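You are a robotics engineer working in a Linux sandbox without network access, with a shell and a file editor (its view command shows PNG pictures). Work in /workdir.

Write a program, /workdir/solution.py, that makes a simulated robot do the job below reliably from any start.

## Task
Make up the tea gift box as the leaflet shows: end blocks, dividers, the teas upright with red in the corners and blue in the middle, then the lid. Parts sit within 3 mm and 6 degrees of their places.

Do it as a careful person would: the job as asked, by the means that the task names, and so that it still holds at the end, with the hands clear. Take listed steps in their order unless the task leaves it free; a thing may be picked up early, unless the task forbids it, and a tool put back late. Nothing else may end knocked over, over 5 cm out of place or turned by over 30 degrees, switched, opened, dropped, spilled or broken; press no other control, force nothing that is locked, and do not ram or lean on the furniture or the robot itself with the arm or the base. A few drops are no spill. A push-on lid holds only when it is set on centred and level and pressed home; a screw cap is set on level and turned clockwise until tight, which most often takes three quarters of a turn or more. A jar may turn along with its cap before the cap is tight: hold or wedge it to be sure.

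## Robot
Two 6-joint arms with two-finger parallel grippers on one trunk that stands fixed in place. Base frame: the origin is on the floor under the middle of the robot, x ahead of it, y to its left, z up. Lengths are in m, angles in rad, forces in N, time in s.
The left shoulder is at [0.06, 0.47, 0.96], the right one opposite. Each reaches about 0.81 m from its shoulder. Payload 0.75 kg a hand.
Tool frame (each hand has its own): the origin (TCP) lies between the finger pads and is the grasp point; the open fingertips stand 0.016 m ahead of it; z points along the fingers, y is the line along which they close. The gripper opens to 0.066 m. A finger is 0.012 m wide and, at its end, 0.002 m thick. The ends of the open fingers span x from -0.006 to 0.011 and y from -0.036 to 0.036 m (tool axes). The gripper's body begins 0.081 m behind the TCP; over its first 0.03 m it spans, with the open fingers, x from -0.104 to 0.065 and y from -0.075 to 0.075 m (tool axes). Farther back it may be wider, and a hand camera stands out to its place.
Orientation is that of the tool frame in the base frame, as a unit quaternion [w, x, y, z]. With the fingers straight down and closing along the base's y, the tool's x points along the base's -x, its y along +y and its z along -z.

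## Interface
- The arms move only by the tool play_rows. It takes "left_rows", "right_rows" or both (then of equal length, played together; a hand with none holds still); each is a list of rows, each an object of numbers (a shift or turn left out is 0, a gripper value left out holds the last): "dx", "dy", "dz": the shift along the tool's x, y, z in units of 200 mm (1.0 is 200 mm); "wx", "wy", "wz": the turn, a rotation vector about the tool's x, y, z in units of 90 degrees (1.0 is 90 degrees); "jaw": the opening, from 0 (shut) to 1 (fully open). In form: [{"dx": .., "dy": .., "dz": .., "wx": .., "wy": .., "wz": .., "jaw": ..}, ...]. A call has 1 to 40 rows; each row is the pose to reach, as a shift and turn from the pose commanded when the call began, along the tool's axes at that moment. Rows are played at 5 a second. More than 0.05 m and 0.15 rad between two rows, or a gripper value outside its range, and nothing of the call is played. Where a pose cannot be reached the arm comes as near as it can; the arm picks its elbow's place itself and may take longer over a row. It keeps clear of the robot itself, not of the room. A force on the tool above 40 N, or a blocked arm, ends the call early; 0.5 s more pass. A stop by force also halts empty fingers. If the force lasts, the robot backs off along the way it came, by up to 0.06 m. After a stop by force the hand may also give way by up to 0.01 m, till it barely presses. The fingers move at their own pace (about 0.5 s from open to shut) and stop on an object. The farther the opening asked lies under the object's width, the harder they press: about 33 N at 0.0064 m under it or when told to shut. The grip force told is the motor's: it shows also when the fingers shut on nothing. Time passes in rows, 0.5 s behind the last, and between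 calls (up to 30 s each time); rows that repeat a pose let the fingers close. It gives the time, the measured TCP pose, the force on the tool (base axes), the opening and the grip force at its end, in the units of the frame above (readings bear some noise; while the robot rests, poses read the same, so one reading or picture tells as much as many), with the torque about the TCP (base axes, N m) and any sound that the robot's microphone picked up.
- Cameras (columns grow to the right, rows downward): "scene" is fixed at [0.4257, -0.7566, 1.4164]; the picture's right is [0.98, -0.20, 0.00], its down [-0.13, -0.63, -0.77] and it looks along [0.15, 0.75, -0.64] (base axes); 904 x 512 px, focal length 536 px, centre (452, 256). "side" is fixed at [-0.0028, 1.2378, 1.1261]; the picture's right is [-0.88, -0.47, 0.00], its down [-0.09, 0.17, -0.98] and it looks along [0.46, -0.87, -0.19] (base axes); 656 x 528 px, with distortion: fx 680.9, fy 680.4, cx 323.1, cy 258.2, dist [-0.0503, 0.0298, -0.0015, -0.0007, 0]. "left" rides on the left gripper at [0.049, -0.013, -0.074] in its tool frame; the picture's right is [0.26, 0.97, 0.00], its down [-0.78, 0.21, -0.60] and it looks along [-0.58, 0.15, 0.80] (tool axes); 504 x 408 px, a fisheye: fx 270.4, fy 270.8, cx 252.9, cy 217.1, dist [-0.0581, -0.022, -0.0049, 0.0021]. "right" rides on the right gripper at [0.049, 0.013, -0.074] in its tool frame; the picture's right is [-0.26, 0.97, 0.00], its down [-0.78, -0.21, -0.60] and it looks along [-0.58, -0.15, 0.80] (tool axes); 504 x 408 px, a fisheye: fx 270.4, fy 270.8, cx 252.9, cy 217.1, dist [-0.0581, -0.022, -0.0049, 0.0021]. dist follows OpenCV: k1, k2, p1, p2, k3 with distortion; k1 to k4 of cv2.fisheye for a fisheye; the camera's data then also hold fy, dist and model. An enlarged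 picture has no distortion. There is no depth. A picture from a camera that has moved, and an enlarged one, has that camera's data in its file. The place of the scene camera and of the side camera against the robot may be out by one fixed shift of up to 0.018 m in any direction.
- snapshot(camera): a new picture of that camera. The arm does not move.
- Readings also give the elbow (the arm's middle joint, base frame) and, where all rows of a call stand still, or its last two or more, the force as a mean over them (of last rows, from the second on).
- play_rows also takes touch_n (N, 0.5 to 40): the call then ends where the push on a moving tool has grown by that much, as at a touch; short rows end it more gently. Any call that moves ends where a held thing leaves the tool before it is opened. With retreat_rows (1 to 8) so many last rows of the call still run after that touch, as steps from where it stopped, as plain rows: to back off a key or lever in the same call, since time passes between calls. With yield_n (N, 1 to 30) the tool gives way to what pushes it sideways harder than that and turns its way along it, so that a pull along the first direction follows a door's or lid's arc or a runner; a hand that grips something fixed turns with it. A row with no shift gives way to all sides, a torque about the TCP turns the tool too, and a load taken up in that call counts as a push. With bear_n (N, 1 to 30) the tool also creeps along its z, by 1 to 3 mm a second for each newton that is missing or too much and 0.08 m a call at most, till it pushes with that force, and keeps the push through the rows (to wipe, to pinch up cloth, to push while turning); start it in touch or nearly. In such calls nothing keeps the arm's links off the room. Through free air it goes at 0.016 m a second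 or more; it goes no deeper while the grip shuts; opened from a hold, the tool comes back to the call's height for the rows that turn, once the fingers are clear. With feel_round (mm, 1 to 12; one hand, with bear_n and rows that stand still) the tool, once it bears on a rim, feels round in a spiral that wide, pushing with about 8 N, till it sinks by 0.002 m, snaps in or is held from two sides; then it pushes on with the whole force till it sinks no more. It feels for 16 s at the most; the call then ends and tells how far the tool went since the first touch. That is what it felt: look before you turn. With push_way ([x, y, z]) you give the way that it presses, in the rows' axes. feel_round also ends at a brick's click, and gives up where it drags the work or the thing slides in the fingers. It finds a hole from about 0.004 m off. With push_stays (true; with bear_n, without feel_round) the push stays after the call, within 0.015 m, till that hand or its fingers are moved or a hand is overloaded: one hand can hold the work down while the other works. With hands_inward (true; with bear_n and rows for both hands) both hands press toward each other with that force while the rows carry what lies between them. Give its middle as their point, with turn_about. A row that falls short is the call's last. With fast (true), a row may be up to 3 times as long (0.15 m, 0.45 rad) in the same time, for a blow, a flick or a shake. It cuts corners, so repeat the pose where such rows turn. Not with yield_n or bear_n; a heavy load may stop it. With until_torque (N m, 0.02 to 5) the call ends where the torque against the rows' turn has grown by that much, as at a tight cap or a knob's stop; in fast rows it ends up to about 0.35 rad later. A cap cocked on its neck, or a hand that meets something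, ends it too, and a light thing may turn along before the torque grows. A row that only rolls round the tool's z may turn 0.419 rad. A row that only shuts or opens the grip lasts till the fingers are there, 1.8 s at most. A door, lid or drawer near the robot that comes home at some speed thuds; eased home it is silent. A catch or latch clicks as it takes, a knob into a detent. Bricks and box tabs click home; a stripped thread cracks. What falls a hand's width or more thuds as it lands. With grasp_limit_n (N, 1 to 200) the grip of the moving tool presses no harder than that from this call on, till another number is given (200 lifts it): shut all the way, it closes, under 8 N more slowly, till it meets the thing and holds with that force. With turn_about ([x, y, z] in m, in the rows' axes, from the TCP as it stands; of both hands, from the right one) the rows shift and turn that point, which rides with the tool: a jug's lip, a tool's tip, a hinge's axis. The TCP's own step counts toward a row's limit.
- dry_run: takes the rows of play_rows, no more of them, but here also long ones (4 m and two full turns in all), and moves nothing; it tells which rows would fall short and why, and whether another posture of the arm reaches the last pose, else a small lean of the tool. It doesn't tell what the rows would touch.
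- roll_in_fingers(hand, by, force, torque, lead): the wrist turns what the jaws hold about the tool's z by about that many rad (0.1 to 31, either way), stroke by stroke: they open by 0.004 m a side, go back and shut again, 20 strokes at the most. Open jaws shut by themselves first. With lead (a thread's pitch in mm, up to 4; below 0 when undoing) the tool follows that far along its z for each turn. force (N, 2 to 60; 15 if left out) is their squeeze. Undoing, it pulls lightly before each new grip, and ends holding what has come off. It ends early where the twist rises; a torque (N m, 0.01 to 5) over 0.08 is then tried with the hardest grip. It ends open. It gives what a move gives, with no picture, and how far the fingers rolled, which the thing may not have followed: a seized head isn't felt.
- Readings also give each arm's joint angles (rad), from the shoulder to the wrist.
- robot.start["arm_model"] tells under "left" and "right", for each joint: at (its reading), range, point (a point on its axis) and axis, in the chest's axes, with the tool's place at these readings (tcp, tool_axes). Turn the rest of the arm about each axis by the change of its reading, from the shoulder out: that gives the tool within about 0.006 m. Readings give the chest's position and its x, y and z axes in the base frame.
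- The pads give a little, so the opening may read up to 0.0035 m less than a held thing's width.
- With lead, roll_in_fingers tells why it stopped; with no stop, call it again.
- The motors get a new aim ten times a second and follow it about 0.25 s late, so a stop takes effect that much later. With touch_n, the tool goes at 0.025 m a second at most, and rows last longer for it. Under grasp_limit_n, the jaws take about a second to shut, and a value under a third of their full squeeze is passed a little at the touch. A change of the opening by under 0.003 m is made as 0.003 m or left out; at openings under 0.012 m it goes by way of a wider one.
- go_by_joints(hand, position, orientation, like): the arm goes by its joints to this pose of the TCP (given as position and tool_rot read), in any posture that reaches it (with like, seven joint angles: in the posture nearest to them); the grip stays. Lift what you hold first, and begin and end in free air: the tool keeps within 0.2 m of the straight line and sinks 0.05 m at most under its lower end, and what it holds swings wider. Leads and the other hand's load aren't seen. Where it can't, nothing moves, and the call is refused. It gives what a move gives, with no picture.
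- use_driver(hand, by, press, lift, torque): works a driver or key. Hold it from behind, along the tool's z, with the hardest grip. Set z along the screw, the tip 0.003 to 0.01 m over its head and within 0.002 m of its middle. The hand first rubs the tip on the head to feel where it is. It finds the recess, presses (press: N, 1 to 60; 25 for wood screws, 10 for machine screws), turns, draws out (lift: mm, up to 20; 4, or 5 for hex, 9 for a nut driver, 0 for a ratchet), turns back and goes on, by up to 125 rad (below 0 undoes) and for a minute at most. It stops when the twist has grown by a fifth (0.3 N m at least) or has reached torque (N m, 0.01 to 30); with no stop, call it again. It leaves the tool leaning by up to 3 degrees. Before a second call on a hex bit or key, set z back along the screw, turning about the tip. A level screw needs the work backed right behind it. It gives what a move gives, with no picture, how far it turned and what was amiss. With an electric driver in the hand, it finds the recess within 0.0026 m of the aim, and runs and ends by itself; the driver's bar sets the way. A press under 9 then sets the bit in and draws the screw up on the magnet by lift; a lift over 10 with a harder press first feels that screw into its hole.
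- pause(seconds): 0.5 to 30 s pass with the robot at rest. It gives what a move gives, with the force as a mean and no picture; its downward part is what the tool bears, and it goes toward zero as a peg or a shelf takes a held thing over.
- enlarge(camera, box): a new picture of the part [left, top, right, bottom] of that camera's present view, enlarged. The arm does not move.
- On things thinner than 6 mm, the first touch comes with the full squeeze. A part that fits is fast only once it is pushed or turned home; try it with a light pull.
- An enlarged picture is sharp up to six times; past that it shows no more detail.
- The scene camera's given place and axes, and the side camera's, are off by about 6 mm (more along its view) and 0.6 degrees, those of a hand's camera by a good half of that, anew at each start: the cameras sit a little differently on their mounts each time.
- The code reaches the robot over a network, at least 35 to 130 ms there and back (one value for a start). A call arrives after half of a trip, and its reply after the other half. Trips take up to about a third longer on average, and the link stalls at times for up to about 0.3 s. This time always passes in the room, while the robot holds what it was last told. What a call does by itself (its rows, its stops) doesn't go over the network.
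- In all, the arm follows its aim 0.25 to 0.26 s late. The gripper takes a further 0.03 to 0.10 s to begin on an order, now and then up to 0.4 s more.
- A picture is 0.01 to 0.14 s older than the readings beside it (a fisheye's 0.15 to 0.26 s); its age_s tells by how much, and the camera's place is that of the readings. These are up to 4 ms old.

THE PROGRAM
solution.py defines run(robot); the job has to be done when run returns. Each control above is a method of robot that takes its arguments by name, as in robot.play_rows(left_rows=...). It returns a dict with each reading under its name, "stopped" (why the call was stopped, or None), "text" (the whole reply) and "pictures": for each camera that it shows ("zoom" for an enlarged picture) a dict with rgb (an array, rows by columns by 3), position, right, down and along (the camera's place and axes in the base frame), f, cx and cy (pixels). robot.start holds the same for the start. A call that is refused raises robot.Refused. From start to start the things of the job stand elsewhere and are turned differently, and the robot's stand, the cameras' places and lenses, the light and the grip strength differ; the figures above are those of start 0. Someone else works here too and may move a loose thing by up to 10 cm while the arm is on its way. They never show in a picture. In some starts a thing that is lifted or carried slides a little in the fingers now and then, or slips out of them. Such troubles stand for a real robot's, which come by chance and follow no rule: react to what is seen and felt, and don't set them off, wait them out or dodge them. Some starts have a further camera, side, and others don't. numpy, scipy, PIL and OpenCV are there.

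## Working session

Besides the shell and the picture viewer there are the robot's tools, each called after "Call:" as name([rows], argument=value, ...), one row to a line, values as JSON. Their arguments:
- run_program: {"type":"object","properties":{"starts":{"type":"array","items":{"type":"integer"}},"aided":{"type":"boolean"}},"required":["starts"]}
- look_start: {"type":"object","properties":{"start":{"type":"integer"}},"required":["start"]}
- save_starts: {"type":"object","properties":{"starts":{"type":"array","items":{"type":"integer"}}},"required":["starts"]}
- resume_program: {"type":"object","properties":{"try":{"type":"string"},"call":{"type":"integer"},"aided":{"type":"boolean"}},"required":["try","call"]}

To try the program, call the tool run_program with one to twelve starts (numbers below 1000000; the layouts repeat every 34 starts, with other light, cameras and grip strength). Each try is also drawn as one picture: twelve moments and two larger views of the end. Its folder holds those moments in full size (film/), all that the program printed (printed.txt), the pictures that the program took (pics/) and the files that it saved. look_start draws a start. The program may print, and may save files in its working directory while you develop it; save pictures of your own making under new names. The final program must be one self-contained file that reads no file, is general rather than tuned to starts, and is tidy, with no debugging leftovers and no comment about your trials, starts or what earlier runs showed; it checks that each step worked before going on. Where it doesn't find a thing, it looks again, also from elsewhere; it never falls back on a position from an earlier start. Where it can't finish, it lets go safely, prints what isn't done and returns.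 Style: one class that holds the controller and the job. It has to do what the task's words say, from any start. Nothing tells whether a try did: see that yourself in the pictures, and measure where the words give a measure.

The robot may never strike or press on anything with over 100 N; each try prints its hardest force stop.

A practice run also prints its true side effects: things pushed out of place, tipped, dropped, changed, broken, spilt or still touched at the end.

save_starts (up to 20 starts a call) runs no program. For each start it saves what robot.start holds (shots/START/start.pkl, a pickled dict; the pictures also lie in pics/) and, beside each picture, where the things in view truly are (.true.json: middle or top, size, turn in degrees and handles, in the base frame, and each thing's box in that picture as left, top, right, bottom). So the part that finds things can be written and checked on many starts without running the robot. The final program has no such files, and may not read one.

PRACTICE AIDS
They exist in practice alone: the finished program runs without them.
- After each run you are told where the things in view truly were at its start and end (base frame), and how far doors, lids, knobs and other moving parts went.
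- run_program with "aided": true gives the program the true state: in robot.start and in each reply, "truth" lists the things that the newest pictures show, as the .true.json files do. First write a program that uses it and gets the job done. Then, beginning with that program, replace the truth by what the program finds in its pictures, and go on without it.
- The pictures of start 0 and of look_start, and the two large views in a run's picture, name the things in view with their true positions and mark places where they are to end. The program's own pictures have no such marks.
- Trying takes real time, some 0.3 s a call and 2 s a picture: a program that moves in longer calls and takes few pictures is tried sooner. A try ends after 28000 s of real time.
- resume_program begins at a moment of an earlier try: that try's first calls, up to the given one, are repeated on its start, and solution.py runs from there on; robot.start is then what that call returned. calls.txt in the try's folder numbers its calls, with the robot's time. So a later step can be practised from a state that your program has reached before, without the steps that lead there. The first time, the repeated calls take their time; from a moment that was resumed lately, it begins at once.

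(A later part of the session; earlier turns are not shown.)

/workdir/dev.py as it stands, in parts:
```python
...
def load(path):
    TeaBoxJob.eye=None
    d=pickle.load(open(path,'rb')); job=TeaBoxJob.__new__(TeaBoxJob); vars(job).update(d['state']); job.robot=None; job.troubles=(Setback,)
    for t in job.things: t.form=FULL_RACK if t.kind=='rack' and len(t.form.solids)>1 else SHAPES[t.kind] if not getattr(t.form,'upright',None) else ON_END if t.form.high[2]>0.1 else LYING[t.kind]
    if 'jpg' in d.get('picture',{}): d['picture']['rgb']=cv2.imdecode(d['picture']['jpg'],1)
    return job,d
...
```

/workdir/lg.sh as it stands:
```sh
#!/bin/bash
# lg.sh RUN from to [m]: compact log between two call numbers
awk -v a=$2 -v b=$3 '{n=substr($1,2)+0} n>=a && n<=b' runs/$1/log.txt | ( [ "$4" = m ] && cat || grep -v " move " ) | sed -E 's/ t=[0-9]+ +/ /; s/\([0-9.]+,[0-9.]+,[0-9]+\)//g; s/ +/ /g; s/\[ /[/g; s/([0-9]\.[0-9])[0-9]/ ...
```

```bash
cd /workdir; W=170 ./lg.sh 047_start176 506 533 m | grep -v "eye E" | head -40; cat src/45_look.py
```

```text
#506 look l cro box? lon lon blo cro blo | H [-2.5 0.2 -0.4 0.5 9.2 -0.2] S [1.1 -1.5 4.1 -0.0 -1.6 1.8]
#506 SINK cross 5 BLOCKED
#506 SETBACK the cross does not go in
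#508 STEP 5
#508 NOTE again 3
#509 move l 3 L0.3 miss [1.9 -1.6 7.6] F [13.0, -18.6, -5.1] 
#509 move l 4 L0.2 miss [-12.6 15.4 -35.0] F [13.0, -18.6, -5.1] 
#509 SETBACK a pose is beyond the left arm
#511 STEP 5
#511 NOTE again 4
#512 move l 2 L0.3 miss [2.0 -2.4 12.1] F [-6.1, 7.0, -1.9] 
#512 move l 4 L0.2 miss [-29.3 37.9 -26.9] F [-6.1, 7.0, -1.9] 
#512 SETBACK a pose is beyond the left arm
#514 STEP 5
#514 NOTE again 5
#515 move l 2 L0.3 miss [1.5 -0.3 3.5] F [13.8, -17.8, -2.8] 
#515 move l 5 L0.2 miss [-45.5 61.6 -28.3] F [13.8, -17.8, -2.8] 
#515 SETBACK a pose is beyond the left arm
#517 STEP 5
#517 NOTE again 6
#518 move l 2 L0.3 miss [1.3 -2.1 4.6] F [0.3, -0.2, 1.5] 
#518 move l 6 L0.2 miss [-60.7 81.7 -20.6] F [0.3, -0.2, 1.5] 
#518 SETBACK a pose is beyond the left arm
#520 STEP 5
#520 NOTE again 7
#521 move l 2 L0.3 miss [0.2 -0.9 8.2] F [-8.5, 11.3, 0.6] 
#521 move l 7 L0.2 miss [-76.6 102.4 -11.1] F [-8.5, 11.3, 0.6] 
#521 SETBACK a pose is beyond the left arm
#523 STEP 5
#523 NOTE again 8
#525 move l 1 L0.3 miss [2.4 -2.7 3.8] F [-10.9, 14.2, 0.8] 
#525 move l 8 L0.2 miss [-81.9 113.2 -16.1] F [-10.9, 14.2, 0.8] 
#525 SETBACK a pose is beyond the left arm
#528 move l 2 L0.3 miss [0.8 -0.8 -0.6] F [6.8, -10.3, 0.2] 
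#529 move l 14 L0.2 miss [2.4 -8.9 -0.5] F [13.4, -10.5, -1.4] 
#531 look l cro lid!NO** rac!NO** | H [-2.8 0.3 0.0 0.7 12.8 -0.2] S [62.0 258.2 75.5 0.1 -2.4 66.5]
#532 STOPPED stopped in row 3 (left hand): the force on the tool passed its limit at 40 N (the readings are from after the stop); the commanded pose is now the measured o
#533 move l 3 L0.7 miss [20.4 -13.6 38.9] F [-0.3, 0.4, 0.8] 
#533 SETBACK stopped in row 3 (left hand): the force on the tool passed its limit at 40 N (the readings are from after the stop); the commanded pose is now the measured o
    # ------------------------------------------------------------ looking

    def settle(self):
        """A picture is a little older than its readings, so the arms have to be at rest for it."""
        self.take_reply(self.robot.pause(seconds=0.5))

    def photograph(self, arm):
        tall = self.move and self.move.thing.kind in DIVIDERS
        return self.robot.enlarge(camera=arm.name, box=TALL_PICTURE if tall else PICTURE)['pictures']['zoom']

    def enter(self, arm, picture):
        """Makes the filter's arm stand as it did for this picture."""
        self.set_joints(arm, camera_pose(picture) @ inv(arm.given_mount))
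        return view_of(picture, arm.gains)

    def overview(self, point, radius):
        """The scene camera's view of a ball round a point.

        Its pose is let drift, so that it tells little more than how things stand to each other.
        """
        eye, whole = self.eye, self.robot.start['pictures']['scene']
        x, y, z = apply(inv(self.camera(eye)), point)
        size, half = np.array(whole['rgb'].shape[1::-1]), radius / z * whole['f']
        middle = np.clip(np.array([x, y]) / z * whole['f'] + (whole['cx'], whole['cy']), half, size - half)
        box = np.clip([middle - half, middle + half], 0, size).round().astype(int)
        picture = self.robot.enlarge(camera='scene', box=box.ravel().tolist())['pictures']['zoom']
        if eye.gains is None:
            eye.gains = white_balance([picture])
        self.cov[eye.hand.at, eye.hand.at] += self.variances((1, 1, 2, 0.05, 0.05, 0.15))
        return view_of(picture, eye.gains)

    def camera(self, arm):
        return self.where(arm.hand) @ arm.mount

    def calibrate_camera(self, arm, pictures):
        """Measures the camera's colour cast, and its place on the hand from the open fingers."""
        gains = white_balance(pictures)
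        view = view_of(dict(pictures[0], rgb=np.median([picture['rgb'] for picture in pictures], 0)), gains)
        fingers = (fingers_shape(arm.opening, DARK), inv(arm.given_mount) @ PINCH)
        carry = adjoint(inv(fingers[1]))
        spread = carry @ self.variances((5, 5, 5, 0.25, 0.25, 0.25)) @ carry.T
        fit = max((match(view, fingers, [], spread, self.rng) for _ in range(4)), key=lambda fit: fit.support)
        if fit.support < 0.8 - 0.1 * self.setbacks:
            raise Setback(f'the {arm.name} camera does not make out its fingers')
        arm.gains, arm.mount = gains, PINCH @ inv(fit.pose)

    def robot_parts(self, arm):
        """The shapes and poses of the parts of the robot that this arm's camera, or the scene camera, may see."""
        if arm is not self.eye:
            return [(fingers_shape(arm.opening), self.where(arm.hand) @ PINCH)]
        parts = []
        for arm in self.arms:
            waist, shoulder, elbow = (arm.q + arm.offsets)[:3]
            upper = self.where(arm.base) @ pose(rot_z(waist) @ rot_y(shoulder + BEND))
            parts += self.robot_parts(arm) + [(GRIPPER, self.where(arm.hand)), (LINK, upper),
                                              (LINK, upper @ pose(rot_y(elbow - BEND), (0, 0, UPPER_ARM)))]
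        return parts

    def scene(self, arm, without=()):
        """The items that this arm's camera has before it."""
        back = inv(self.camera(arm))
        things = [(thing.form, self.where(thing)) for thing in self.things if not thing.lost and thing not in without]
        return [(form, back @ T) for form, T in self.robot_parts(arm) + things]

    def freedom(self, thing, share):
        """The covariance of the twist by which a thing may have shifted unnoticed; share is how disturbed it is.

        A held part pivots in the fingers long before it shifts in any other way.
        """
        if thing.parent is None:
            return share ** 2 * self.variances((3, 3, 0, 0, 0, 3))
        if thing.parent in self.things:
            tips = LEANING * 6 * DEG * (thing.kind == 'block' and not all(self.filled[:4]))
            return share ** 2 * (self.variances((1.0, 1.0, 0.3, 0.3, 0.3, 0.8)) + np.outer(tips, tips))
        carry, rare = adjoint(inv(thing.pose) @ PINCH), min(share, 1.0)
        sigmas = (2, 0.3 * rare, 2.5 * rare, 1.2 * rare, 5, 2 if len(thing.form.drums) else 0.5 * rare)
        return share ** 2 * carry @ self.variances(sigmas) @ carry.T

    def loosen(self, thing, share):
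        self.cov[thing.at, thing.at] += self.freedom(thing, share)

    def fit_thing(self, arm, view, thing, guess=None, form=None, slack=0.3):
        """Fits a thing near where it is expected, or near a guess of its pose and form."""
        T, rates = self.relative(thing, arm.hand)
        spread = rates @ self.cov @ rates.T + self.freedom(thing, slack) + self.variances([0.05] * 6)
        if guess is not None:
            T, rows = inv(self.where(arm.hand)) @ guess, [0, 1, 5]
            spread += self.variances((30, 30, 0, 0, 0, 30))
            seen = spread[np.ix_(rows, rows)] + self.variances((5, 5, 0, 0, 0, 6))[np.ix_(rows, rows)]
            spread -= spread[:, rows] @ np.linalg.solve(seen, spread[rows])
        others = self.scene(arm, [thing] + [other for other in self.things if other.parent is thing])
        others += [(other.form, inv(arm.mount) @ T @ other.pose) for other in self.things
                   if other.parent is thing and not other.lost]
        return match(view, (form or thing.form, inv(arm.mount) @ T), others, spread, self.rng)

    @staticmethod
    def convincing(thing, fit, least):
        """Enough of the edges and of the colour have to be borne out; with nearly all edges, less colour will do.

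        Of a tea in the box little more than its top shows, whose sheen takes the colour away.
        """
        printed, tea = thing.kind in ('rack', 'leaflet') + DIVIDERS, thing.kind in TEAS
        colour = 0.15 * tea if fit.support > 0.9 and fit.share > (1.5 if tea and thing.parent else 3.5) else 0.42
        return fit.support > least - 0.12 * printed and fit.cover >= colour

    def check(self, arm, view, thing):
        """Follows a thing in a picture: True if it is there, False if not, None if that can't be told."""
        if thing.kind in DIVIDERS and all(self.filled[HIDING]):
            return None
        best = None
        for slack in (0.3, 1.2) + (2.5,) * (thing not in self.filled):
            fit = self.fit_thing(arm, view, thing, slack=slack)
            if fit is None or fit.share < (0.55 if slack < 1 and thing in self.filled else 1.0):
                break
            if best is None or fit.support > best.support + 0.06:
                best, needed = fit, slack
            if self.convincing(thing, best, 0.82):
                break
        if best is None:
            return None
        if not self.convincing(thing, best, 0.7 if needed < 1 else 0.76):
            return False if best.share > 3 and best.support < (0.75 if best.cover < 0.35 else 0.55) else None
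        for count in range(6):
            if self.surprise(arm, thing, best) < 25:
                self.loosen(thing, 0.02)
                self.fuse(arm, thing, best)
                thing.lost = False
                return True
            self.loosen(thing, needed * 1.5 ** count)
            if count > 2 and best.support > 0.9:
                self.cov[arm.hand.at, arm.hand.at] += self.variances((2, 2, 2, 0.6, 0.6, 0.6))
        return None

    def follow(self, arm, view, focus=(), extra=3, sure=()):
        """Checks the things of the focus and the nearest others in view; gives those that were seen.

        One that is missing from the bench is sought nearby, unless it is sure to be there.
        """
        back, seen = inv(self.camera(arm)), []
        middles = [(apply(back @ self.where(thing), thing.form.middle), thing) for thing in self.things
                   if not thing.lost and thing not in focus and thing.kind != 'leaflet']
        near = [(np.linalg.norm(at) / math.sqrt(thing.form.radius), thing) for at, thing in middles
                if at[2] > 0.03 and inside(view, project(view, at), -view.f * thing.form.radius / at[2] / 2)]
        for thing in list(focus) + [thing for _, thing in sorted(near, key=lambda pair: pair[0])]:
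            if len(seen) >= len(focus) + extra:
                break
            found = self.check(arm, view, thing)
            if found:
                seen.append(thing)
            elif found is False and thing.parent is None and thing not in sure:
                if self.detect(arm, view, thing, within=0.16):
                    seen.append(thing)
                elif thing is not self.box and np.linalg.norm(apply(back, thing.pose[:3, 3])) < 0.32:
                    thing.lost = True
        return seen

    def look(self, arm, *focus, extra=2):
        """Looks with a hand's camera, and at the box with the scene camera too; gives what was seen."""
        seen = []
        self.settle()
        if self.box in focus:
            view = self.overview(apply(self.box.pose, (0, 0, 45 * MM)), 0.12)
            order = sorted(focus, key=lambda thing: (thing is not self.box, thing.parent is not self.box))
            seen = [thing for thing in order if self.check(self.eye, view, thing)]
        return seen + self.follow(arm, self.enter(arm, self.photograph(arm)), focus, extra, seen)

    def detections(self, arm, view, thing, within=math.inf):
        """Fits of a thing wherever its outline shows on the bench and nothing else is known to be."""
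        def taken(T):
            return any(flat_distance(other.form, other.pose, T[None, :3, 3]) < 2 * MM
                       for other in self.on_bench() if other is not thing)

        fits, was, camera, hiding = [], self.where(thing), self.camera(arm), self.scene(arm, self.things)
        forms = [SHAPES[thing.kind], LYING[thing.kind]] if self.may_lie(thing) else [thing.form]
        forms += [ON_END] * (thing.form is ON_END)
        count = 3 + COUNTS[thing.kind]
        for form, guess in [(form, hit) for form in forms for hit in outline_hits(view, camera, form, hiding, count)]:
            guess = turned_like(guess, was, max(form.repeats, 2))
            if np.linalg.norm(guess[:2, 3] - was[:2, 3]) > within or taken(guess):
                continue
            if thing.kind == 'leaflet' and abs(yaw_of(guess)) > 25 * DEG:
                continue
            fit = self.fit_thing(arm, view, thing, guess, form)
            if fit is not None and fit.share > (3 if thing.kind == 'leaflet' else 4) and not taken(camera @ fit.pose):
                if fit.cover > 0.55 or thing.kind == 'block' and fit.support > 0.93 and fit.share > 8:
                    fits.append(fit)
        return [fit for fit in fits if self.convincing(thing, fit, 0.88 - 0.03 * (thing.kind in ('rack', 'leaflet')))]

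    def may_lie(self, thing):
        """Once the work has begun, a tea or a block may have fallen over."""
        return thing.kind in LYING and self.bench is not None

    @staticmethod
    def merit(fit):
        return fit.support * min(fit.share, 8) ** 0.2

    def adopt(self, arm, thing, fit):
        """Takes a thing to be where a fit has it."""
        T = self.camera(arm) @ fit.pose
        if thing.lost or fit.form is not thing.form or self.surprise(arm, thing, fit) > 25:
            self.put(thing, None, flat(T[0, 3], T[1, 3], yaw_of(T)), (60, 60, 0, 0, 0, 20))
            thing.sides_known = not (thing.kind == 'block' or thing.form is FULL_RACK or self.may_lie(thing))
        thing.form, thing.lost = fit.form, False
        self.fuse(arm, thing, fit)

    def detect(self, arm, view, thing, within=math.inf):
        fits = self.detections(arm, view, thing, within)
        if fits:
            self.adopt(arm, thing, max(fits, key=self.merit))
        return bool(fits)

    def aim_at(self, arm, point, distance, roll=0.0, least_tilt=0):
        """The most upright tool pose in reach that has a point well in the camera's view."""
        apart = np.array(point[:2]) - self.where(arm.base)[:2, 3]
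        yaw = math.atan2(apart[1], apart[0])
        tools = np.array([shift(*point[:2], 0.03) @ pointing(yaw, tilt * DEG) @ flat(0, 0, roll, -distance)
                          for tilt in range(least_tilt, 61, 4)])
        return tools[np.argmin(self.strain(arm, tools) + np.arange(len(tools)) * 0.3)]

    def scan(self, arm, shots):
        """Looks for lost things in pictures.

        The box comes first, as it shows the arm's errors best, and the leaflet before the teas that it depicts.
        """
        for picture in shots:
            if self.detect(arm, self.enter(arm, picture), self.box):
                break
        for picture in shots:
            view = self.enter(arm, picture)
            self.follow(arm, view, extra=20)
            for kind in ('box', 'lid', 'block') + (() if self.leaflet.lost else TEAS):
                for thing in self.of_kind(kind):
                    if thing.lost and not self.detect(arm, view, thing):
                        break
        for thing in self.of_kind('rack', 'leaflet'):
            found = [(fit, picture) for picture in shots if thing.lost
                     for fit in self.detections(arm, self.enter(arm, picture), thing)]
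            if found:
                fit, picture = max(found, key=lambda pair: self.merit(pair[0]))
                self.enter(arm, picture)
                self.adopt(arm, thing, fit)
        self.take_reply(self.reply)

    def survey(self, arm, aims):
        """Takes pictures of these points of the bench and looks for lost things in them."""
        shots = []
        self.make_room(arm)
        for x, y in aims:
            self.travel(arm, self.aim_at(arm, (x, y), 0.33 + 0.4 * max(x - 0.65, 0)))
            self.settle()
            shots.append(self.photograph(arm))
        self.park(arm)
        if arm.gains is None:
            self.calibrate_camera(arm, shots)
        for _ in range(3):
            lost = sum(thing.lost for thing in self.things)
            self.scan(arm, shots)
            if sum(thing.lost for thing in self.things) in (0, lost):
                break

    def inspect(self, thing):
        """Looks closely at a block, the rack or a tea that may have fallen, to learn which way round it is."""
        for roll in (0.0, 0.7, -0.7):
            ways = [(arm, self.aim_at(arm, thing.pose[:2, 3], distance, roll)) for arm in self.free_arms()
                    for distance in (0.11 + thing.form.radius * 0.4, 0.2)]
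            arm, tool = min(ways, key=lambda way: self.strain(*way) + 20 * gap(way[1], thing.pose)[0])
            self.hover(arm, tool, JAW_SPAN, apply(tool, hand_points(JAW_SPAN))[:, 2].min() - CLEAR)
            self.settle()
            view = self.enter(arm, self.photograph(arm))
            if self.may_lie(thing):
                self.detect(arm, view, thing, within=0.05)
            if thing not in self.follow(arm, view, [thing]):
                continue
            evidence = self.side_evidence(arm, view, thing)
            if abs(evidence) > 1:
                self.turn_frame(thing, flat(0, 0, math.pi * (evidence < 0)))
                thing.sides_known = True
                return
        thing.lost = True
        raise Setback(f'it is not seen which way round the {thing.kind} stands')

    def side_evidence(self, arm, view, thing):
        """Over 1 if a block's grooves, the rack's long dividers or a tea's top are where they are taken to be."""
        if (thing.kind in TEAS) != bool(thing.form.upright):
            return math.inf
        (spots, step), marks = MARKS[thing.kind], []
        for turn in (0, math.pi):
            T = inv(self.camera(arm)) @ thing.pose @ flat(0, 0, turn)
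            notch, *rim = (lookup(view.levels, project(view, apply(T, (spots + np.multiply(k, step)) * MM)))
                           for k in (0, -1, 1))
            marks.append(np.abs(notch - np.mean(rim, 0)).mean() + 0.1)
        return math.log(marks[0] / marks[1], 1.7)

    def split_rack(self):
        """From here on the dividers are things of their own."""
        self.rack.form = SHAPES['rack']
        for kind, at in RACK_PLACES:
            self.add_thing(kind, self.rack, shift(*at), (2, 0.4, 0.5, 1.5, 0.3, 0.4))
```

```bash
cd /workdir; cat src/40_model.py; cat dev.py
```

```text
class TeaBoxJob:
    """Makes up the tea gift box, and holds the controller that it is done with.

    All that is known of the arms' errors and of the things' places is kept in one Kalman filter. Its
    nodes are poses on a parent (the stand, an arm's link, a hand, the box); the hands' cameras feed it.
    """

    def __init__(self, robot):
        self.robot, self.reply = robot, robot.start
        self.troubles = (Setback, robot.Refused, ValueError)    # the last: a fit or a plan has no solution
        self.rng = np.random.default_rng(0)
        self.cov, self.nodes, self.things = np.zeros((0, 0)), [], []
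        self.stand = self.add_node(None, shift(z=-BENCH_HEIGHT), (0, 0, 12, 0.3, 0.3, 0))
        self.arms = [self.make_arm('left', 1), self.make_arm('right', -1)]
        self.eye = Bag(name='scene', mount=np.eye(4), gains=None, hand=self.add_node(
            self.stand, camera_pose(robot.start['pictures']['scene']), (12, 12, 15, 0.6, 0.6, 0.6)))
        for kind, count in COUNTS.items():
            for _ in range(count):
                self.add_thing(kind, None, np.eye(4), np.zeros(6)).lost = True
        self.box, self.rack, self.leaflet = (self.of_kind(kind)[0] for kind in ('box', 'rack', 'leaflet'))
        self.rack.form = FULL_RACK
        self.bench, self.move, self.setbacks, self.drift = None, None, 0, np.zeros(2)
        self.filled, self.centred, self.ready = [None] * len(PLACES), [], False

    # ------------------------------------------------------------ what is known

    @staticmethod
    def variances(sigmas):
        return np.diag((np.array(sigmas) * np.repeat([MM, DEG], 3)) ** 2)

    def add_node(self, parent, local, sigmas):
        """sigmas: the doubt along and about its own axes, in millimetres and degrees."""
        node = Bag(at=slice(len(self.cov), len(self.cov) + 6), parent=parent, pose=local, rates=np.eye(6))
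        self.cov = block_diag(self.cov, self.variances(sigmas))
        self.nodes.append(node)
        return node

    def make_arm(self, name, side):
        arm = Bag(name=name, side=side, shoulder=shift(0.06, 0.47 * side, 0.96), offsets=np.zeros(6),
                  gains=None, opening=JAW_SPAN, command=None, q=None, parked=False, rising=np.zeros(6, bool),
                  lag=np.zeros((2, 6)))
        arm.base = self.add_node(self.stand, arm.shoulder, (3, 3, 3, 0.4, 0.4, 0.4))
        arm.links = self.add_node(arm.base, np.eye(4), np.zeros(6))
        self.cov[arm.links.at, arm.links.at] = np.diag((np.array([1.5, 0.8, 0.8, 4.5, 2, 3.5]) * DEG) ** 2)
        arm.wrist = self.add_node(arm.links, np.eye(4), (2, 2, 2, 0.4, 0.4, 0.4))
        arm.hand = self.add_node(arm.wrist, np.eye(4), np.zeros(6))
        read = self.read_pose(arm)
        arm.mount = arm.given_mount = inv(read) @ camera_pose(self.robot.start['pictures'][name])
        self.set_joints(arm, read)
        return arm

    def read_pose(self, arm):
        w, x, y, z = self.reply[arm.name + '_tool_rot']
        return pose(Rotation.from_quat([x, y, z, w]).as_matrix(), self.reply[arm.name + '_position'])

    def set_joints(self, arm, read):
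        """Takes in a read tool pose. The hand's own small error is forgotten as the arm moves."""
        q = arm_joints(inv(arm.shoulder) @ read)
        kept = 0.0 if arm.q is None else math.exp(-np.abs(q - arm.q).sum() / 0.6)
        arm.q, at = q, arm.hand.at
        arm.links.pose, arm.links.rates = arm_pose(q + arm.offsets)
        arm.hand.pose = twist(kept * untwist(arm.hand.pose))
        self.cov[at] *= kept
        self.cov[:, at] *= kept
        self.cov[at, at] += (1.005 - kept ** 2) * self.variances((0.7, 0.7, 0.7, 0.22, 0.22, 0.22))

    def where(self, node):
        return np.eye(4) if node is None else self.where(node.parent) @ node.pose

    def rates(self, node):
        """How the node twists, in its own frame, with the filter's state."""
        if node is None:
            return np.zeros((6, len(self.cov)))
        rates = adjoint(inv(node.pose)) @ self.rates(node.parent)
        rates[:, node.at] += node.rates
        return rates

    def relative(self, thing, node):
        """A thing's pose in the frame of a node, and how it twists there with the filter's state."""
        T = inv(self.where(node)) @ self.where(thing)
        return T, self.rates(thing) - adjoint(inv(T)) @ self.rates(node)

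    def turn_frame(self, thing, turn):
        """Turns a thing's own frame about its axis."""
        thing.pose, rates = thing.pose @ turn, adjoint(inv(turn))
        self.cov[thing.at] = rates @ self.cov[thing.at]
        self.cov[:, thing.at] = self.cov[:, thing.at] @ rates.T

    def put(self, thing, parent, local, sigmas):
        """Forgets all about where a thing was."""
        thing.parent, thing.pose = parent, local
        self.cov[thing.at] = self.cov[:, thing.at] = 0
        self.cov[thing.at, thing.at] = self.variances(sigmas)

    def add_thing(self, kind, parent, local, sigmas):
        thing = self.add_node(parent, local, sigmas)
        vars(thing).update(kind=kind, form=SHAPES[kind], lost=False, sides_known=True)
        self.things.append(thing)
        return thing

    def of_kind(self, *kinds):
        return [thing for thing in self.things if thing.kind in kinds]

    def on_bench(self):
        return [thing for thing in self.things if thing.parent is None and not thing.lost]

    def correct(self, change):
        for node in self.nodes:
            if change[node.at].any():
                node.pose = node.pose @ twist(change[node.at])
        for arm in self.arms:
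            arm.offsets = arm.offsets + change[arm.links.at]
            arm.links.pose, arm.links.rates = arm_pose(arm.q + arm.offsets)

    def surprise(self, arm, thing, fit):
        """The squared number of standard deviations by which a fit differs from what was expected."""
        T, rates = self.relative(thing, arm.hand)
        off = untwist(inv(fit.pose) @ inv(arm.mount) @ T)
        return off @ np.linalg.solve(np.eye(6) + fit.information @ rates @ self.cov @ rates.T, fit.information @ off)

    def fuse(self, arm, thing, fit):
        """Takes a fit of a thing in this arm's picture into the filter."""
        change = np.zeros(len(self.cov))
        for _ in range(4):
            T, rates = self.relative(thing, arm.hand)
            off = untwist(inv(fit.pose) @ inv(arm.mount) @ T) - rates @ change
            shared = self.cov @ rates.T
            gain = shared @ np.linalg.inv(np.eye(6) + fit.information @ rates @ shared)
            step = gain @ (fit.pull - fit.information @ off) - change
            self.correct(step)
            change += step
            if np.abs(step).max() < 3 * MM:
                break
        self.cov -= gain @ fit.information @ shared.T
        self.cov = (self.cov + self.cov.T) / 2

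import os
os.environ['OMP_NUM_THREADS']='1'; os.environ['OPENBLAS_NUM_THREADS']='1'
import pickle,sys,time,json,glob,copy
_src=''.join(open(f).read() for f in sorted(glob.glob('/workdir/src/*.py')))
open('/workdir/core.py','w').write(_src)
exec(compile(_src,'/workdir/core.py','exec'))
cv2.setNumThreads(1)
from mont import mont
np.set_printoptions(precision=2,suppress=True,linewidth=200)
U6=np.array([MM]*3+[DEG]*3)
def kind_of(i,t):
    n=t['name']
    return {'tea gift box':'box','grooved end block':'block','long divider':'long','cross divider':'cross','tea tube':'yellow'}.get(n) or ('blue' if i==11 else 'red')
def true_things(truth): return [(kind_of(i,t),flat(*t['centre'][:2],(t['yaw']+180*('block' in t['name']))*DEG,t['foot_top_z'][0]-.74)) for i,t in enumerate(truth)]
def draw(im,m,col=None,txt=None):
    pass
    if txt: p=m.samples.pixel.mean(0); cv2.putText(im,txt,(int(p[0])-25,int(p[1])),0,.42,(0,0,0),3); cv2.putText(im,txt,(int(p[0])-25,int(p[1])),0,.42,(255,255,0),1)
class Refused(Exception): pass
sys.modules['__main__'].Refused=Refused
def load(path):
    TeaBoxJob.eye=None
    d=pickle.load(open(path,'rb')); job=TeaBoxJob.__new__(TeaBoxJob); vars(job).update(d['state']); job.robot=None; job.troubles=(Setback,)
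    for t in job.things: t.form=FULL_RACK if t.kind=='rack' and len(t.form.solids)>1 else SHAPES[t.kind] if not getattr(t.form,'upright',None) else ON_END if t.form.high[2]>0.1 else LYING[t.kind]
    if 'jpg' in d.get('picture',{}): d['picture']['rgb']=cv2.imdecode(d['picture']['jpg'],1)
    return job,d
def bgr(p): return np.ascontiguousarray(p['rgb'][...,::-1])
def wire(job,arm,view,im,col=(0,255,255)):
    back=inv(job.camera(arm))
    for t in job.things:
        if t.lost: continue
        s=visible_edges(view,(t.form,back@job.where(t)),job.scene(arm,[t]))
        for p in s.pixel: cv2.circle(im,(int(p[0]*16),int(p[1]*16)),10,col,-1,cv2.LINE_AA,4)
    return im
```

```bash
cd /workdir; cat src/15_arm.py; cat > t_x.py <<'E'
from dev import *
d=pickle.load(open('runs/047_start176/log.pkl','rb'))
np.set_printoptions(precision=3)
for m in d['moves']:
    if m['n'] in (382,409,420,454,455,502,503,509,512,515,518):
        print(m['n'], 'q',m['q'],'goal',m['path'][-1])
E
python t_x.py
```

```text
# ---------------------------------------------------------------- an arm, seen from its shoulder
# Joints: waist, shoulder, elbow, forearm roll, wrist pitch, wrist roll.

UPPER_ARM, BEND, FOREARM, WRIST = math.hypot(0.3, 0.06), math.atan2(0.06, 0.3), 0.3, 0.1997
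JOINT_LOW = np.array([-2.0, -1.2, 0.55, -1.5, 0.2, -2.95])
JOINT_HIGH = np.array([2.0, 1.15, 2.7, 1.5, 2.1, 2.95])
JOINT_SLACK = np.array([0.1, 0.1, 0.2, 0.2, 0.1, 0.12])     # what plans leave for corrections
PINCH = shift(4 * MM, 0, 16 * MM)           # the middle between the fingertips, in the tool's frame
JAW_SPAN = 66 * MM


def arm_pose(q):
    """The tool's pose at these joint angles, and its twist for a turn of each joint."""
    waist = rot_z(q[0])
    fore = waist @ rot_y(q[1] + q[2])
    rolled = fore @ rot_z(q[3])
    R = rolled @ rot_y(q[4]) @ rot_z(q[5])
    elbow = waist @ rot_y(q[1] + BEND)[:, 2] * UPPER_ARM
    wrist = elbow + fore[:, 2] * FOREARM
    tool = wrist + R[:, 2] * WRIST
    axes = np.array([waist[:, 2], waist[:, 1], waist[:, 1], fore[:, 2], rolled[:, 1], R[:, 2]])
    levers = tool - np.array([np.zeros(3), np.zeros(3), elbow, wrist, wrist, wrist])
    return pose(R, tool), np.hstack([np.cross(axes, levers) @ R, axes @ R]).T


def arm_joints(T):
    """The joint angles for one tool pose or an array of them; beyond reach the arm is straight."""
    x, y, z = np.moveaxis(T[..., :3, 3] - T[..., :3, 2] * WRIST, -1, 0)
    waist, out = np.arctan2(y, x), np.hypot(x, y)
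    cosine = np.clip((out ** 2 + z ** 2 - UPPER_ARM ** 2 - FOREARM ** 2) / (2 * UPPER_ARM * FOREARM), -1, 1)
    elbow = np.arccos(cosine)
    upper = np.arctan2(out, z) - np.arctan2(FOREARM * np.sin(elbow), UPPER_ARM + FOREARM * cosine)
    ca, sa, cf, sf = (f(a)[..., None] for a in (waist, upper + elbow) for f in (np.cos, np.sin))
    radial = ca * T[..., 0, :3] + sa * T[..., 1, :3]
    across = ca * T[..., 1, :3] - sa * T[..., 0, :3]
    under, ahead = cf * radial - sf * T[..., 2, :3], sf * radial + cf * T[..., 2, :3]
    return np.stack([waist, upper - BEND, elbow + BEND, np.arctan2(across[..., 2], under[..., 2]),
                     np.arccos(np.clip(ahead[..., 2], -1, 1)), np.arctan2(ahead[..., 1], -ahead[..., 0])], -1)


def usual_lag(q):
    """How far the joints come to rest from their aims, when they were rising and when falling."""
    reach = UPPER_ARM * math.sin(q[1] + BEND) + FOREARM * math.sin(q[1] + q[2])
    return np.array([[-3, 5, 1, -3.5, -5, -2.5], [3, 70 * reach, 17, 3.5, 5, 2.5]]) * 1e-3


def pointing(yaw, tilt=0.0, lean=0.0):
    """A tool that points down, tilted toward yaw about the line of its jaws and leaning along it."""
    return pose(rot_z(yaw) @ rot((lean, 0, 0)) @ rot_y(math.pi - tilt))


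382 q [-0.974  1.007  0.653  0.343  1.381 -1.294] goal [-0.974  0.999  0.652  0.343  1.382 -1.294]
409 q [-0.953  1.104  0.661  0.291  1.29  -1.339] goal [-0.949  1.109  0.667  0.289  1.287 -1.333]
420 q [-0.933  1.058  0.501  0.228  1.481 -1.223] goal [-0.931  1.06   0.505  0.227  1.479 -1.226]
454 q [-0.926  1.125  0.38   0.221  1.531 -1.229] goal [-0.929  1.135  0.35   0.221  1.551 -1.224]
455 q [-0.921  1.144  0.34   0.194  1.573 -1.207] goal [-0.918  1.13   0.364  0.195  1.557 -1.207]
503 q [-0.93   1.209  0.441  0.212  1.389 -1.174] goal [-0.93   1.211  0.452  0.212  1.382 -1.173]
509 q [-0.929  1.191  0.36   0.207  1.615 -1.124] goal [-0.931  1.209  0.35   0.21   1.624 -1.122]
509 q [-0.929  1.191  0.36   0.207  1.615 -1.124] goal [-0.921  1.211  0.201  0.188  1.647 -1.172]
512 q [-0.928  1.202  0.32   0.209  1.776 -1.083] goal [-0.929  1.208  0.35   0.211  1.759 -1.094]
512 q [-0.928  1.202  0.32   0.209  1.776 -1.083] goal [-0.921  1.211  0.201  0.188  1.648 -1.172]
515 q [-0.928  1.187  0.378  0.219  1.868 -1.071] goal [-0.928  1.208  0.35   0.218  1.886 -1.06 ]
515 q [-0.928  1.187  0.378  0.219  1.868 -1.071] goal [-0.921  1.211  0.201  0.188  1.648 -1.172]
518 q [-0.927  1.23   0.302  0.233  2.036 -1.037] goal [-0.929  1.216  0.35   0.236  2.014 -1.033]
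518 q [-0.927  1.23   0.302  0.233  2.036 -1.037] goal [-0.921  1.211  0.201  0.188  1.649 -1.173]
```

```bash
cd /workdir; cat src/55_plan.py
```

```text
    # ------------------------------------------------------------ planning
    # Costs come in arrays that end in the axes arm, symmetry of the part, grasp.

    def clearance(self, points, without):
        """The least distance from the known things of each set of points."""
        least = points[..., 2].min(-1)
        for thing in self.things:
            if not thing.lost and thing not in without:
                least = np.minimum(least, distance_to(thing.form, self.where(thing), points).min(-1))
        return least

    def crowding(self, tools, opening, without):
        room = self.clearance(carry_points(tools, hand_points(opening)), without)
        return UNREACHABLE * (room < 2.5 * MM) + (np.maximum(10 * MM - room, 0) / (5 * MM)) ** 2

    def drop_height(self, tools, thing):
        """How far over its place a part has to be let go so that the fingers touch nothing else."""
        heights = np.arange(0, 29, 4) * MM
        points = carry_points(tools, hand_points(GRIPS[thing.kind].width + 6 * MM))
        room = np.array([self.clearance(points + (0, 0, height), [thing]) for height in heights])
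        return np.where(room > 1.5 * MM, heights.reshape((-1,) + (1,) * (room.ndim - 1)), 1.0).min(0)

    @staticmethod
    def tools_at(form, poses, grasps):
        return (poses[..., None, :, :] @ symmetries(form))[..., None, :, :] @ grasps

    def plain_tools(self, kind, poses):
        return self.tools_at(SHAPES[kind], poses, GRIPS[kind].tools[GRIPS[kind].plain])

    def hold_costs(self, tools, weight=0.6, lift=CLEAR):
        return np.stack([np.maximum(self.strain(arm, tools, weight), self.strain(arm, lifted(tools, lift), weight))
                         for arm in self.arms], -3)

    def pick_costs(self, thing, plain=True, without=()):
        """After setbacks these are shaken up, so that the same grasp is not tried again and again."""
        grip = grip_of(thing)
        chosen = grip.plain | (not plain)
        tools = self.tools_at(thing.form, self.where(thing), grip.tools[chosen])
        costs = self.hold_costs(tools) + self.crowding(tools, grip.opening, [thing, *without]) + grip.cost[chosen]
        return costs + self.rng.uniform(0, 1.5 * min(max(self.setbacks - 1, 0), 4), costs.shape)

    def put_costs(self, kind, poses):
        """What it costs to put parts in at these poses; a block goes in at a slant."""
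        costs = self.hold_costs(self.plain_tools(kind, poses), GRIPS[kind].weight)
        if kind == 'block':
            square, *slanted = (self.hold_costs(self.plain_tools(kind, poses @ T))
                                for T in (BLOCK_ENTRY, *BLOCK_SLANTS))
            costs = np.max([costs, square, np.minimum(*slanted)], 0)
        return costs

    def place_costs(self, thing, index):
        seat = self.where(self.box) @ PLACES[index][1]
        drop = self.drop_height(self.plain_tools(thing.kind, seat), thing) / MM / (10 if thing.kind in TEAS else 0.5)
        return self.put_costs(thing.kind, seat) + np.where(drop > 2.2, UNREACHABLE, drop ** 2)

    def spare(self, kind):
        return [thing for thing in self.of_kind(kind) if not (thing.lost or thing.form.upright or thing in self.filled)]

    def free_poses(self, form, count, margin):
        """Random poses at which a shape stands on the part of the bench that is known to be there."""
        poses = np.array([flat(*self.rng.uniform(*self.bench), self.rng.uniform(-math.pi, math.pi))
                          for _ in range(count)])
        corners = carry_points(poses, corners_of(form))[..., :2]
        return poses[((corners > self.bench[0] + margin) & (corners < self.bench[1] - margin)).all((1, 2))]

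    def sweeps(self, sites):
        """The poses through which the box is dragged to each site."""
        start = self.box.pose
        return np.array([[between(start, site, t) for t in np.linspace(0, 1, 21)] for site in sites])

    def in_the_way(self, sweeps):
        """The other things on the bench, and for each whether it is in the way of each sweep."""
        things = [thing for thing in self.on_bench() if thing is not self.box]
        room = np.array([flat_distance(self.box.form, sweeps, apply(thing.pose, footprint(thing.form)))
                         for thing in things])
        return things, (room < np.minimum(room[..., :1] - 2 * MM, 13 * MM)).any(-1)

    def drag_costs(self, sweeps):
        """The cost of each sweep for each arm and pinch of the box's wall."""
        poses = np.concatenate([sweeps[:, ::2], lifted(sweeps[:, [0, -1]], 55 * MM)], 1)
        costs = self.hold_costs(poses[:, :, None] @ WALL_PINCHES, 0.4, 0.0).max(-2)
        return costs + self.crowding(self.box.pose @ WALL_PINCHES, WALL_OPENING, [self.box]) + WALL_COSTS

    def brush_costs(self, sweep):
        """Rules out the pinches in which the hand would brush, along a sweep, what stays on the bench."""
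        gone = [thing for thing in self.things if thing is self.box or thing.parent is self.box]
        gone += [thing for thing, blocked in zip(*self.in_the_way(sweep[None])) if blocked[0]]
        room = self.clearance(carry_points(sweep[:, None] @ WALL_PINCHES, hand_points(WALL_OPENING)), gone)
        return UNREACHABLE * (room < np.minimum(room[0] - 2 * MM, 10 * MM)).any(0)

    def free_spots(self, thing, sweep=()):
        """Poses on the bench at which a part is clear of the others and of the box's way."""
        spots = self.free_poses(thing.form, 700, 0.0)
        obstacles = [(other.form, other.pose) for other in self.on_bench() if other is not thing]
        for form, T in obstacles + [(self.box.form, T) for T in sweep]:
            for own in filter(None, (thing.form, thing.form.upright)):
                spots = spots[flat_distance(own, spots, apply(T, footprint(form))) > 24 * MM]
        return spots

    def stages(self, thing, sweep=()):
        """Free spots for a part, and what it costs to bring it there and to pick it up again."""
        spots, grip, picks = self.free_spots(thing, sweep), grip_of(thing), self.pick_costs(thing, False)
        puts = self.hold_costs(self.tools_at(thing.form, spots, grip.ends @ grip.held))
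        way = np.linalg.norm(spots[:, :2, 3] - thing.pose[:2, 3], axis=1)[:, None, None]
        return Bag(spots=spots, picks=picks, puts=puts, there=picks.min(-2) + puts.min(-2) + way + EXTRA_MOVE,
                   again=puts.min(-2)[..., grip.plain] + grip.cost[grip.plain])

    def fetch_costs(self, thing):
        """What it costs to get a part into each plain grasp of each arm, by way of a spot if need be."""
        costs = self.pick_costs(thing).min(-2)
        if thing.parent is None:
            stages = self.stages(thing)
            via = stages.there.min((1, 2), keepdims=True) + stages.again
            costs = np.minimum(costs, via.min(0, initial=UNREACHABLE))
        return np.minimum(costs, costs.min() + 20) if thing.parent is None else costs

    def site_costs(self, sites, places):
        """What it costs to fill these places with the box at each of some sites, and to get it away again."""
        total = self.hold_costs(sites[:, None, None] @ SIDE_PINCHES).min((1, 2, 3))
        for kind in dict.fromkeys(PLACES[index][0] for index in places):
            picks = np.array([self.fetch_costs(thing) for thing in self.spare(kind)])
            poses = sites[:, None] @ np.array([PLACES[index][1] for index in places if PLACES[index][0] == kind])
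            puts = self.put_costs(kind, poses).min(-2)
            pairs = (puts[:, :, None] + picks).min((-2, -1))
            if kind in TEAS:
                total = total + (pairs.min(1).sum(1) + pairs.min(2).sum(1)) / 2
            else:
                both = [np.minimum(np.diagonal(order, 0, 1, 2), 3 * EXTRA_MOVE + order.min((1, 2))[:, None]).sum(1)
                        for order in (pairs, pairs[:, ::-1])]
                total = total + np.minimum(*both)
        return total

    def choose_site(self, places, effort):
        """Where the box is best dragged for these places; None if that is not worth the effort."""
        sites = self.free_poses(self.box.form, 2500, 0.0)
        sweeps = self.sweeps(sites[np.abs(sites[:, 1, 3]) < 0.35])
        things, blocked = self.in_the_way(sweeps)
        costs = [self.stages(thing).there.min(initial=UNREACHABLE) if thing.kind in GRIPS else UNREACHABLE
                 for thing in things] @ blocked
        sweeps, costs = sweeps[costs < UNREACHABLE], costs[costs < UNREACHABLE]
        costs += [effort + sum(np.multiply(gap(sweep[0], sweep[-1]), (4, 0.4))) for sweep in sweeps]
        costs = costs[:, None] + self.drag_costs(sweeps).min(1)
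        sweeps, costs = sweeps[costs.min(1) < UNREACHABLE], costs[costs.min(1) < UNREACHABLE]
        here, *there = self.site_costs(np.concatenate([[self.box.pose], sweeps[:, -1]]), places)
        site, least = None, here
        for k in np.argsort(costs.min(1) + there):
            if costs[k].min() + there[k] < least:
                cost = (costs[k] + self.brush_costs(sweeps[k])).min()
                if cost < UNREACHABLE and cost + there[k] < least:
                    site, least = sweeps[k, -1], cost + there[k]
        return site

    def staging(self, thing, onward=0.0, sweep=()):
        """The best way to set a part down elsewhere, given what each arm and grasp cost from there on."""
        stages, grip, turns = self.stages(thing, sweep), grip_of(thing), symmetries(thing.form)
        later = np.minimum(stages.again + onward, stages.again + 20 + np.min(onward)).min((1, 2), keepdims=True)
        total = stages.there + later
        for best in np.argsort(total, axis=None)[:80]:
            spot, side, grasp = np.unravel_index(best, total.shape)
            target = stages.spots[spot] @ turns[stages.puts[spot, side, :, grasp].argmin()] @ grip.ends[grasp]
            if self.crowding((target @ grip.held[grasp])[None], grip.opening, [thing])[0] < 1:
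                return Bag(cost=total[spot, side, grasp], thing=thing, arm=self.arms[side], place=None, target=target,
                           turn=turns[stages.picks[side, :, grasp].argmin()], grasp=grip.tools[grasp],
                           held=grip.held[grasp])
        return Bag(cost=math.inf, thing=thing)

    def transfer(self, thing, index):
        """The best way to bring a part straight to a place in the box."""
        picks, puts = self.pick_costs(thing), self.place_costs(thing, index)
        total, grip, turns = picks.min(1) + puts.min(1), GRIPS[thing.kind], symmetries(thing.form)
        side, grasp = np.unravel_index(total.argmin(), total.shape)
        return Bag(cost=total.min(), thing=thing, arm=self.arms[side], place=index, onward=puts.min(1),
                   turn=turns[picks[side, :, grasp].argmin()], grasp=grip.tools[grip.plain][grasp],
                   held=grip.held[grip.plain][grasp], target=PLACES[index][1] @ turns[puts[side, :, grasp].argmin()])

    def next_move(self, places):
        """The best next move toward filling one of the first kind of these places.

        A part that lies amiss in the box has to be the next one, as it takes up the room.
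        """
        kind = PLACES[places[0]][0]
        things = [thing for thing in self.spare(kind) if thing.parent is self.box] or self.spare(kind)
        moves = [self.transfer(thing, index) for thing in things for index in places if PLACES[index][0] == kind]
        best = min(moves, key=lambda move: move.cost)
        if best.cost > 2 * EXTRA_MOVE and best.thing.parent is None:
            onward = np.min([move.onward for move in moves], 0)
            best = min(best, self.staging(best.thing, onward), key=lambda move: move.cost)
        return best if best.cost < UNREACHABLE else self.clearing(best.thing)

    def clearing(self, thing):
        """The move that takes away the part which is most in the way of picking this one."""
        others = [other for other in self.on_bench() if other.kind in GRIPS and other is not thing]
        if not self.pick_costs(thing, False, others).min() < UNREACHABLE <= self.pick_costs(thing, False).min():
            raise Setback(f'no way is found to move the {thing.kind}')
        other = min(others, key=lambda other: self.pick_costs(thing, False, [other]).min()
                    + 20 * gap(other.pose, self.where(thing))[0])
        return self.staging(other, sweep=[self.where(thing)])
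```

```bash
cd /workdir; cat src/30_vision.py | sed -n 1,400p | grep -n "def " ; sed -n '/^def match/,/^def outline/p' src/30_vision.py; cat tail.py
```

```text
7:def ramp(value, low, high):
11:def colour_maps(rgb):
31:def camera_pose(picture):
36:def view_of(picture, gains):
46:def white_balance(pictures):
53:def project(view, points):
57:def rays(view, pixels):
61:def inside(view, pixels, margin=0):
65:def lookup(image, pixels):
74:def cast(items, directions):
99:def edge_points(form, eye, step):
126:def visible_edges(view, item, others):
152:def edge_candidates(view, samples, reach):
176:def search_edges(view, samples, rates, rng):
197:def colour_cover(view, item, others, samples):
213:def match(view, item, others, spread, rng):
249:def bench_grid(step, z=0.0):
254:def outline_hits(view, camera, form, others, count):
281:        def mean_along(image, values):
def match(view, item, others, spread, rng):
    """Fits an item to the picture, within a spread (the covariance of its twist) of where it is.

    Gives its pose, the information and the pull of the edges on its twist there, and the share of
    its edges and colour that the picture bears out; None if too little of it is in view.
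    """
    form, start = item
    values, vectors = np.linalg.eigh(spread)
    root, z = vectors * np.sqrt(np.maximum(values, 1e-14)), np.zeros(6)
    for blur in (None, 2.2, 1.3, 1.0):
        T = start @ twist(root @ z)
        samples = visible_edges(view, (form, T), others)
        if len(samples.edge) < 14:
            return None
        rates = samples.rates @ root
        if blur is None:
            z = search_edges(view, samples, rates, rng)
            continue
        offsets, merit = edge_candidates(view, samples, int(2 + 2 * blur))
        step = np.zeros(6)
        for _ in range(4):
            near = merit * np.exp(-0.5 * ((offsets - (rates @ step)[:, None]) / blur) ** 2)
            total = near.sum(1)
            wanted, sure = (near * offsets).sum(1) / (total + 1e-9), total / (total + 0.1)
            bias = 0.25 ** 2 + (0.12 * MM * samples.scale) ** 2
            weight = sure / ((0.6 * blur) ** 2 + np.bincount(samples.edge, sure)[samples.edge] * bias)
            step = np.linalg.solve(rates.T @ (rates * weight[:, None]) + np.eye(6), rates.T @ (weight * wanted) - z)
        z = z + step
    borne, plain = np.minimum(total / 0.25, 1), samples.outline | (samples.colours[:, 0] != samples.colours[:, 1])
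    legible = 1 - 0.95 * lookup(view.burnt, samples.pixel) * (1 - borne)
    return Bag(form=form, pose=T, information=samples.rates.T @ (samples.rates * weight[:, None]),
               pull=samples.rates.T @ (weight * wanted), share=samples.share * legible.mean(),
               support=float(np.average(borne, weights=(0.4 + 1.6 * plain) * legible)),
               cover=colour_cover(view, (form, T), others, samples))


def bench_grid(step, z=0.0):
    x, y = np.meshgrid(np.arange(0.16, 0.96, step), np.arange(-0.8, 0.72, step), indexing='ij')
    return np.dstack([x, y, np.full(x.shape, z)])


def outline_hits(view, camera, form, others, count):


# ================================================================ DEV
import pickle, time, os, traceback, copy
cv2.setNumThreads(1)
np.set_printoptions(precision=2, suppress=True, linewidth=200)
U6 = np.array([MM] * 3 + [DEG] * 3)


class Spy:
    def __init__(s, robot):
        s.robot, s.start, s.Refused, s.log, s.n, s.tag = robot, robot.start, robot.Refused, [], 0, ''

    def __getattr__(s, name):
        def call(**k):
            s.n += 1
            r = getattr(s.robot, name)(**k)
            s.last = r
            e = {a: b for a, b in r.items() if a != 'pictures'}
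            e.update(name=name, n=s.n, tag=s.tag, args={a: b for a, b in k.items() if not a.endswith('_rows')})
            s.log.append(e)
            if r.get('stopped'):
                print(f'#{s.n} t=0 STOPPED', r['stopped'], file=open('log.txt', 'a'))
            return r
        return call


def state_of(job):
    return {k: v for k, v in vars(job).items() if k not in ('robot', 'reply', 'troubles')} | {
        'reply': {a: b for a, b in job.reply.items() if a != 'pictures'}}


def dump(job, name, **more):
    os.makedirs('st', exist_ok=True)
    if 'picture' in more:
        more['picture'] = dict(more['picture'], rgb=None, jpg=cv2.imencode('.jpg', more['picture']['rgb'], [cv2.IMWRITE_JPEG_QUALITY, 97, cv2.IMWRITE_JPEG_SAMPLING_FACTOR, cv2.IMWRITE_JPEG_SAMPLING_FACTOR_444])[1])
    pickle.dump(dict(state=state_of(job), n=job.robot.n, **more), open(f'st/{name}.pkl', 'wb'))
```

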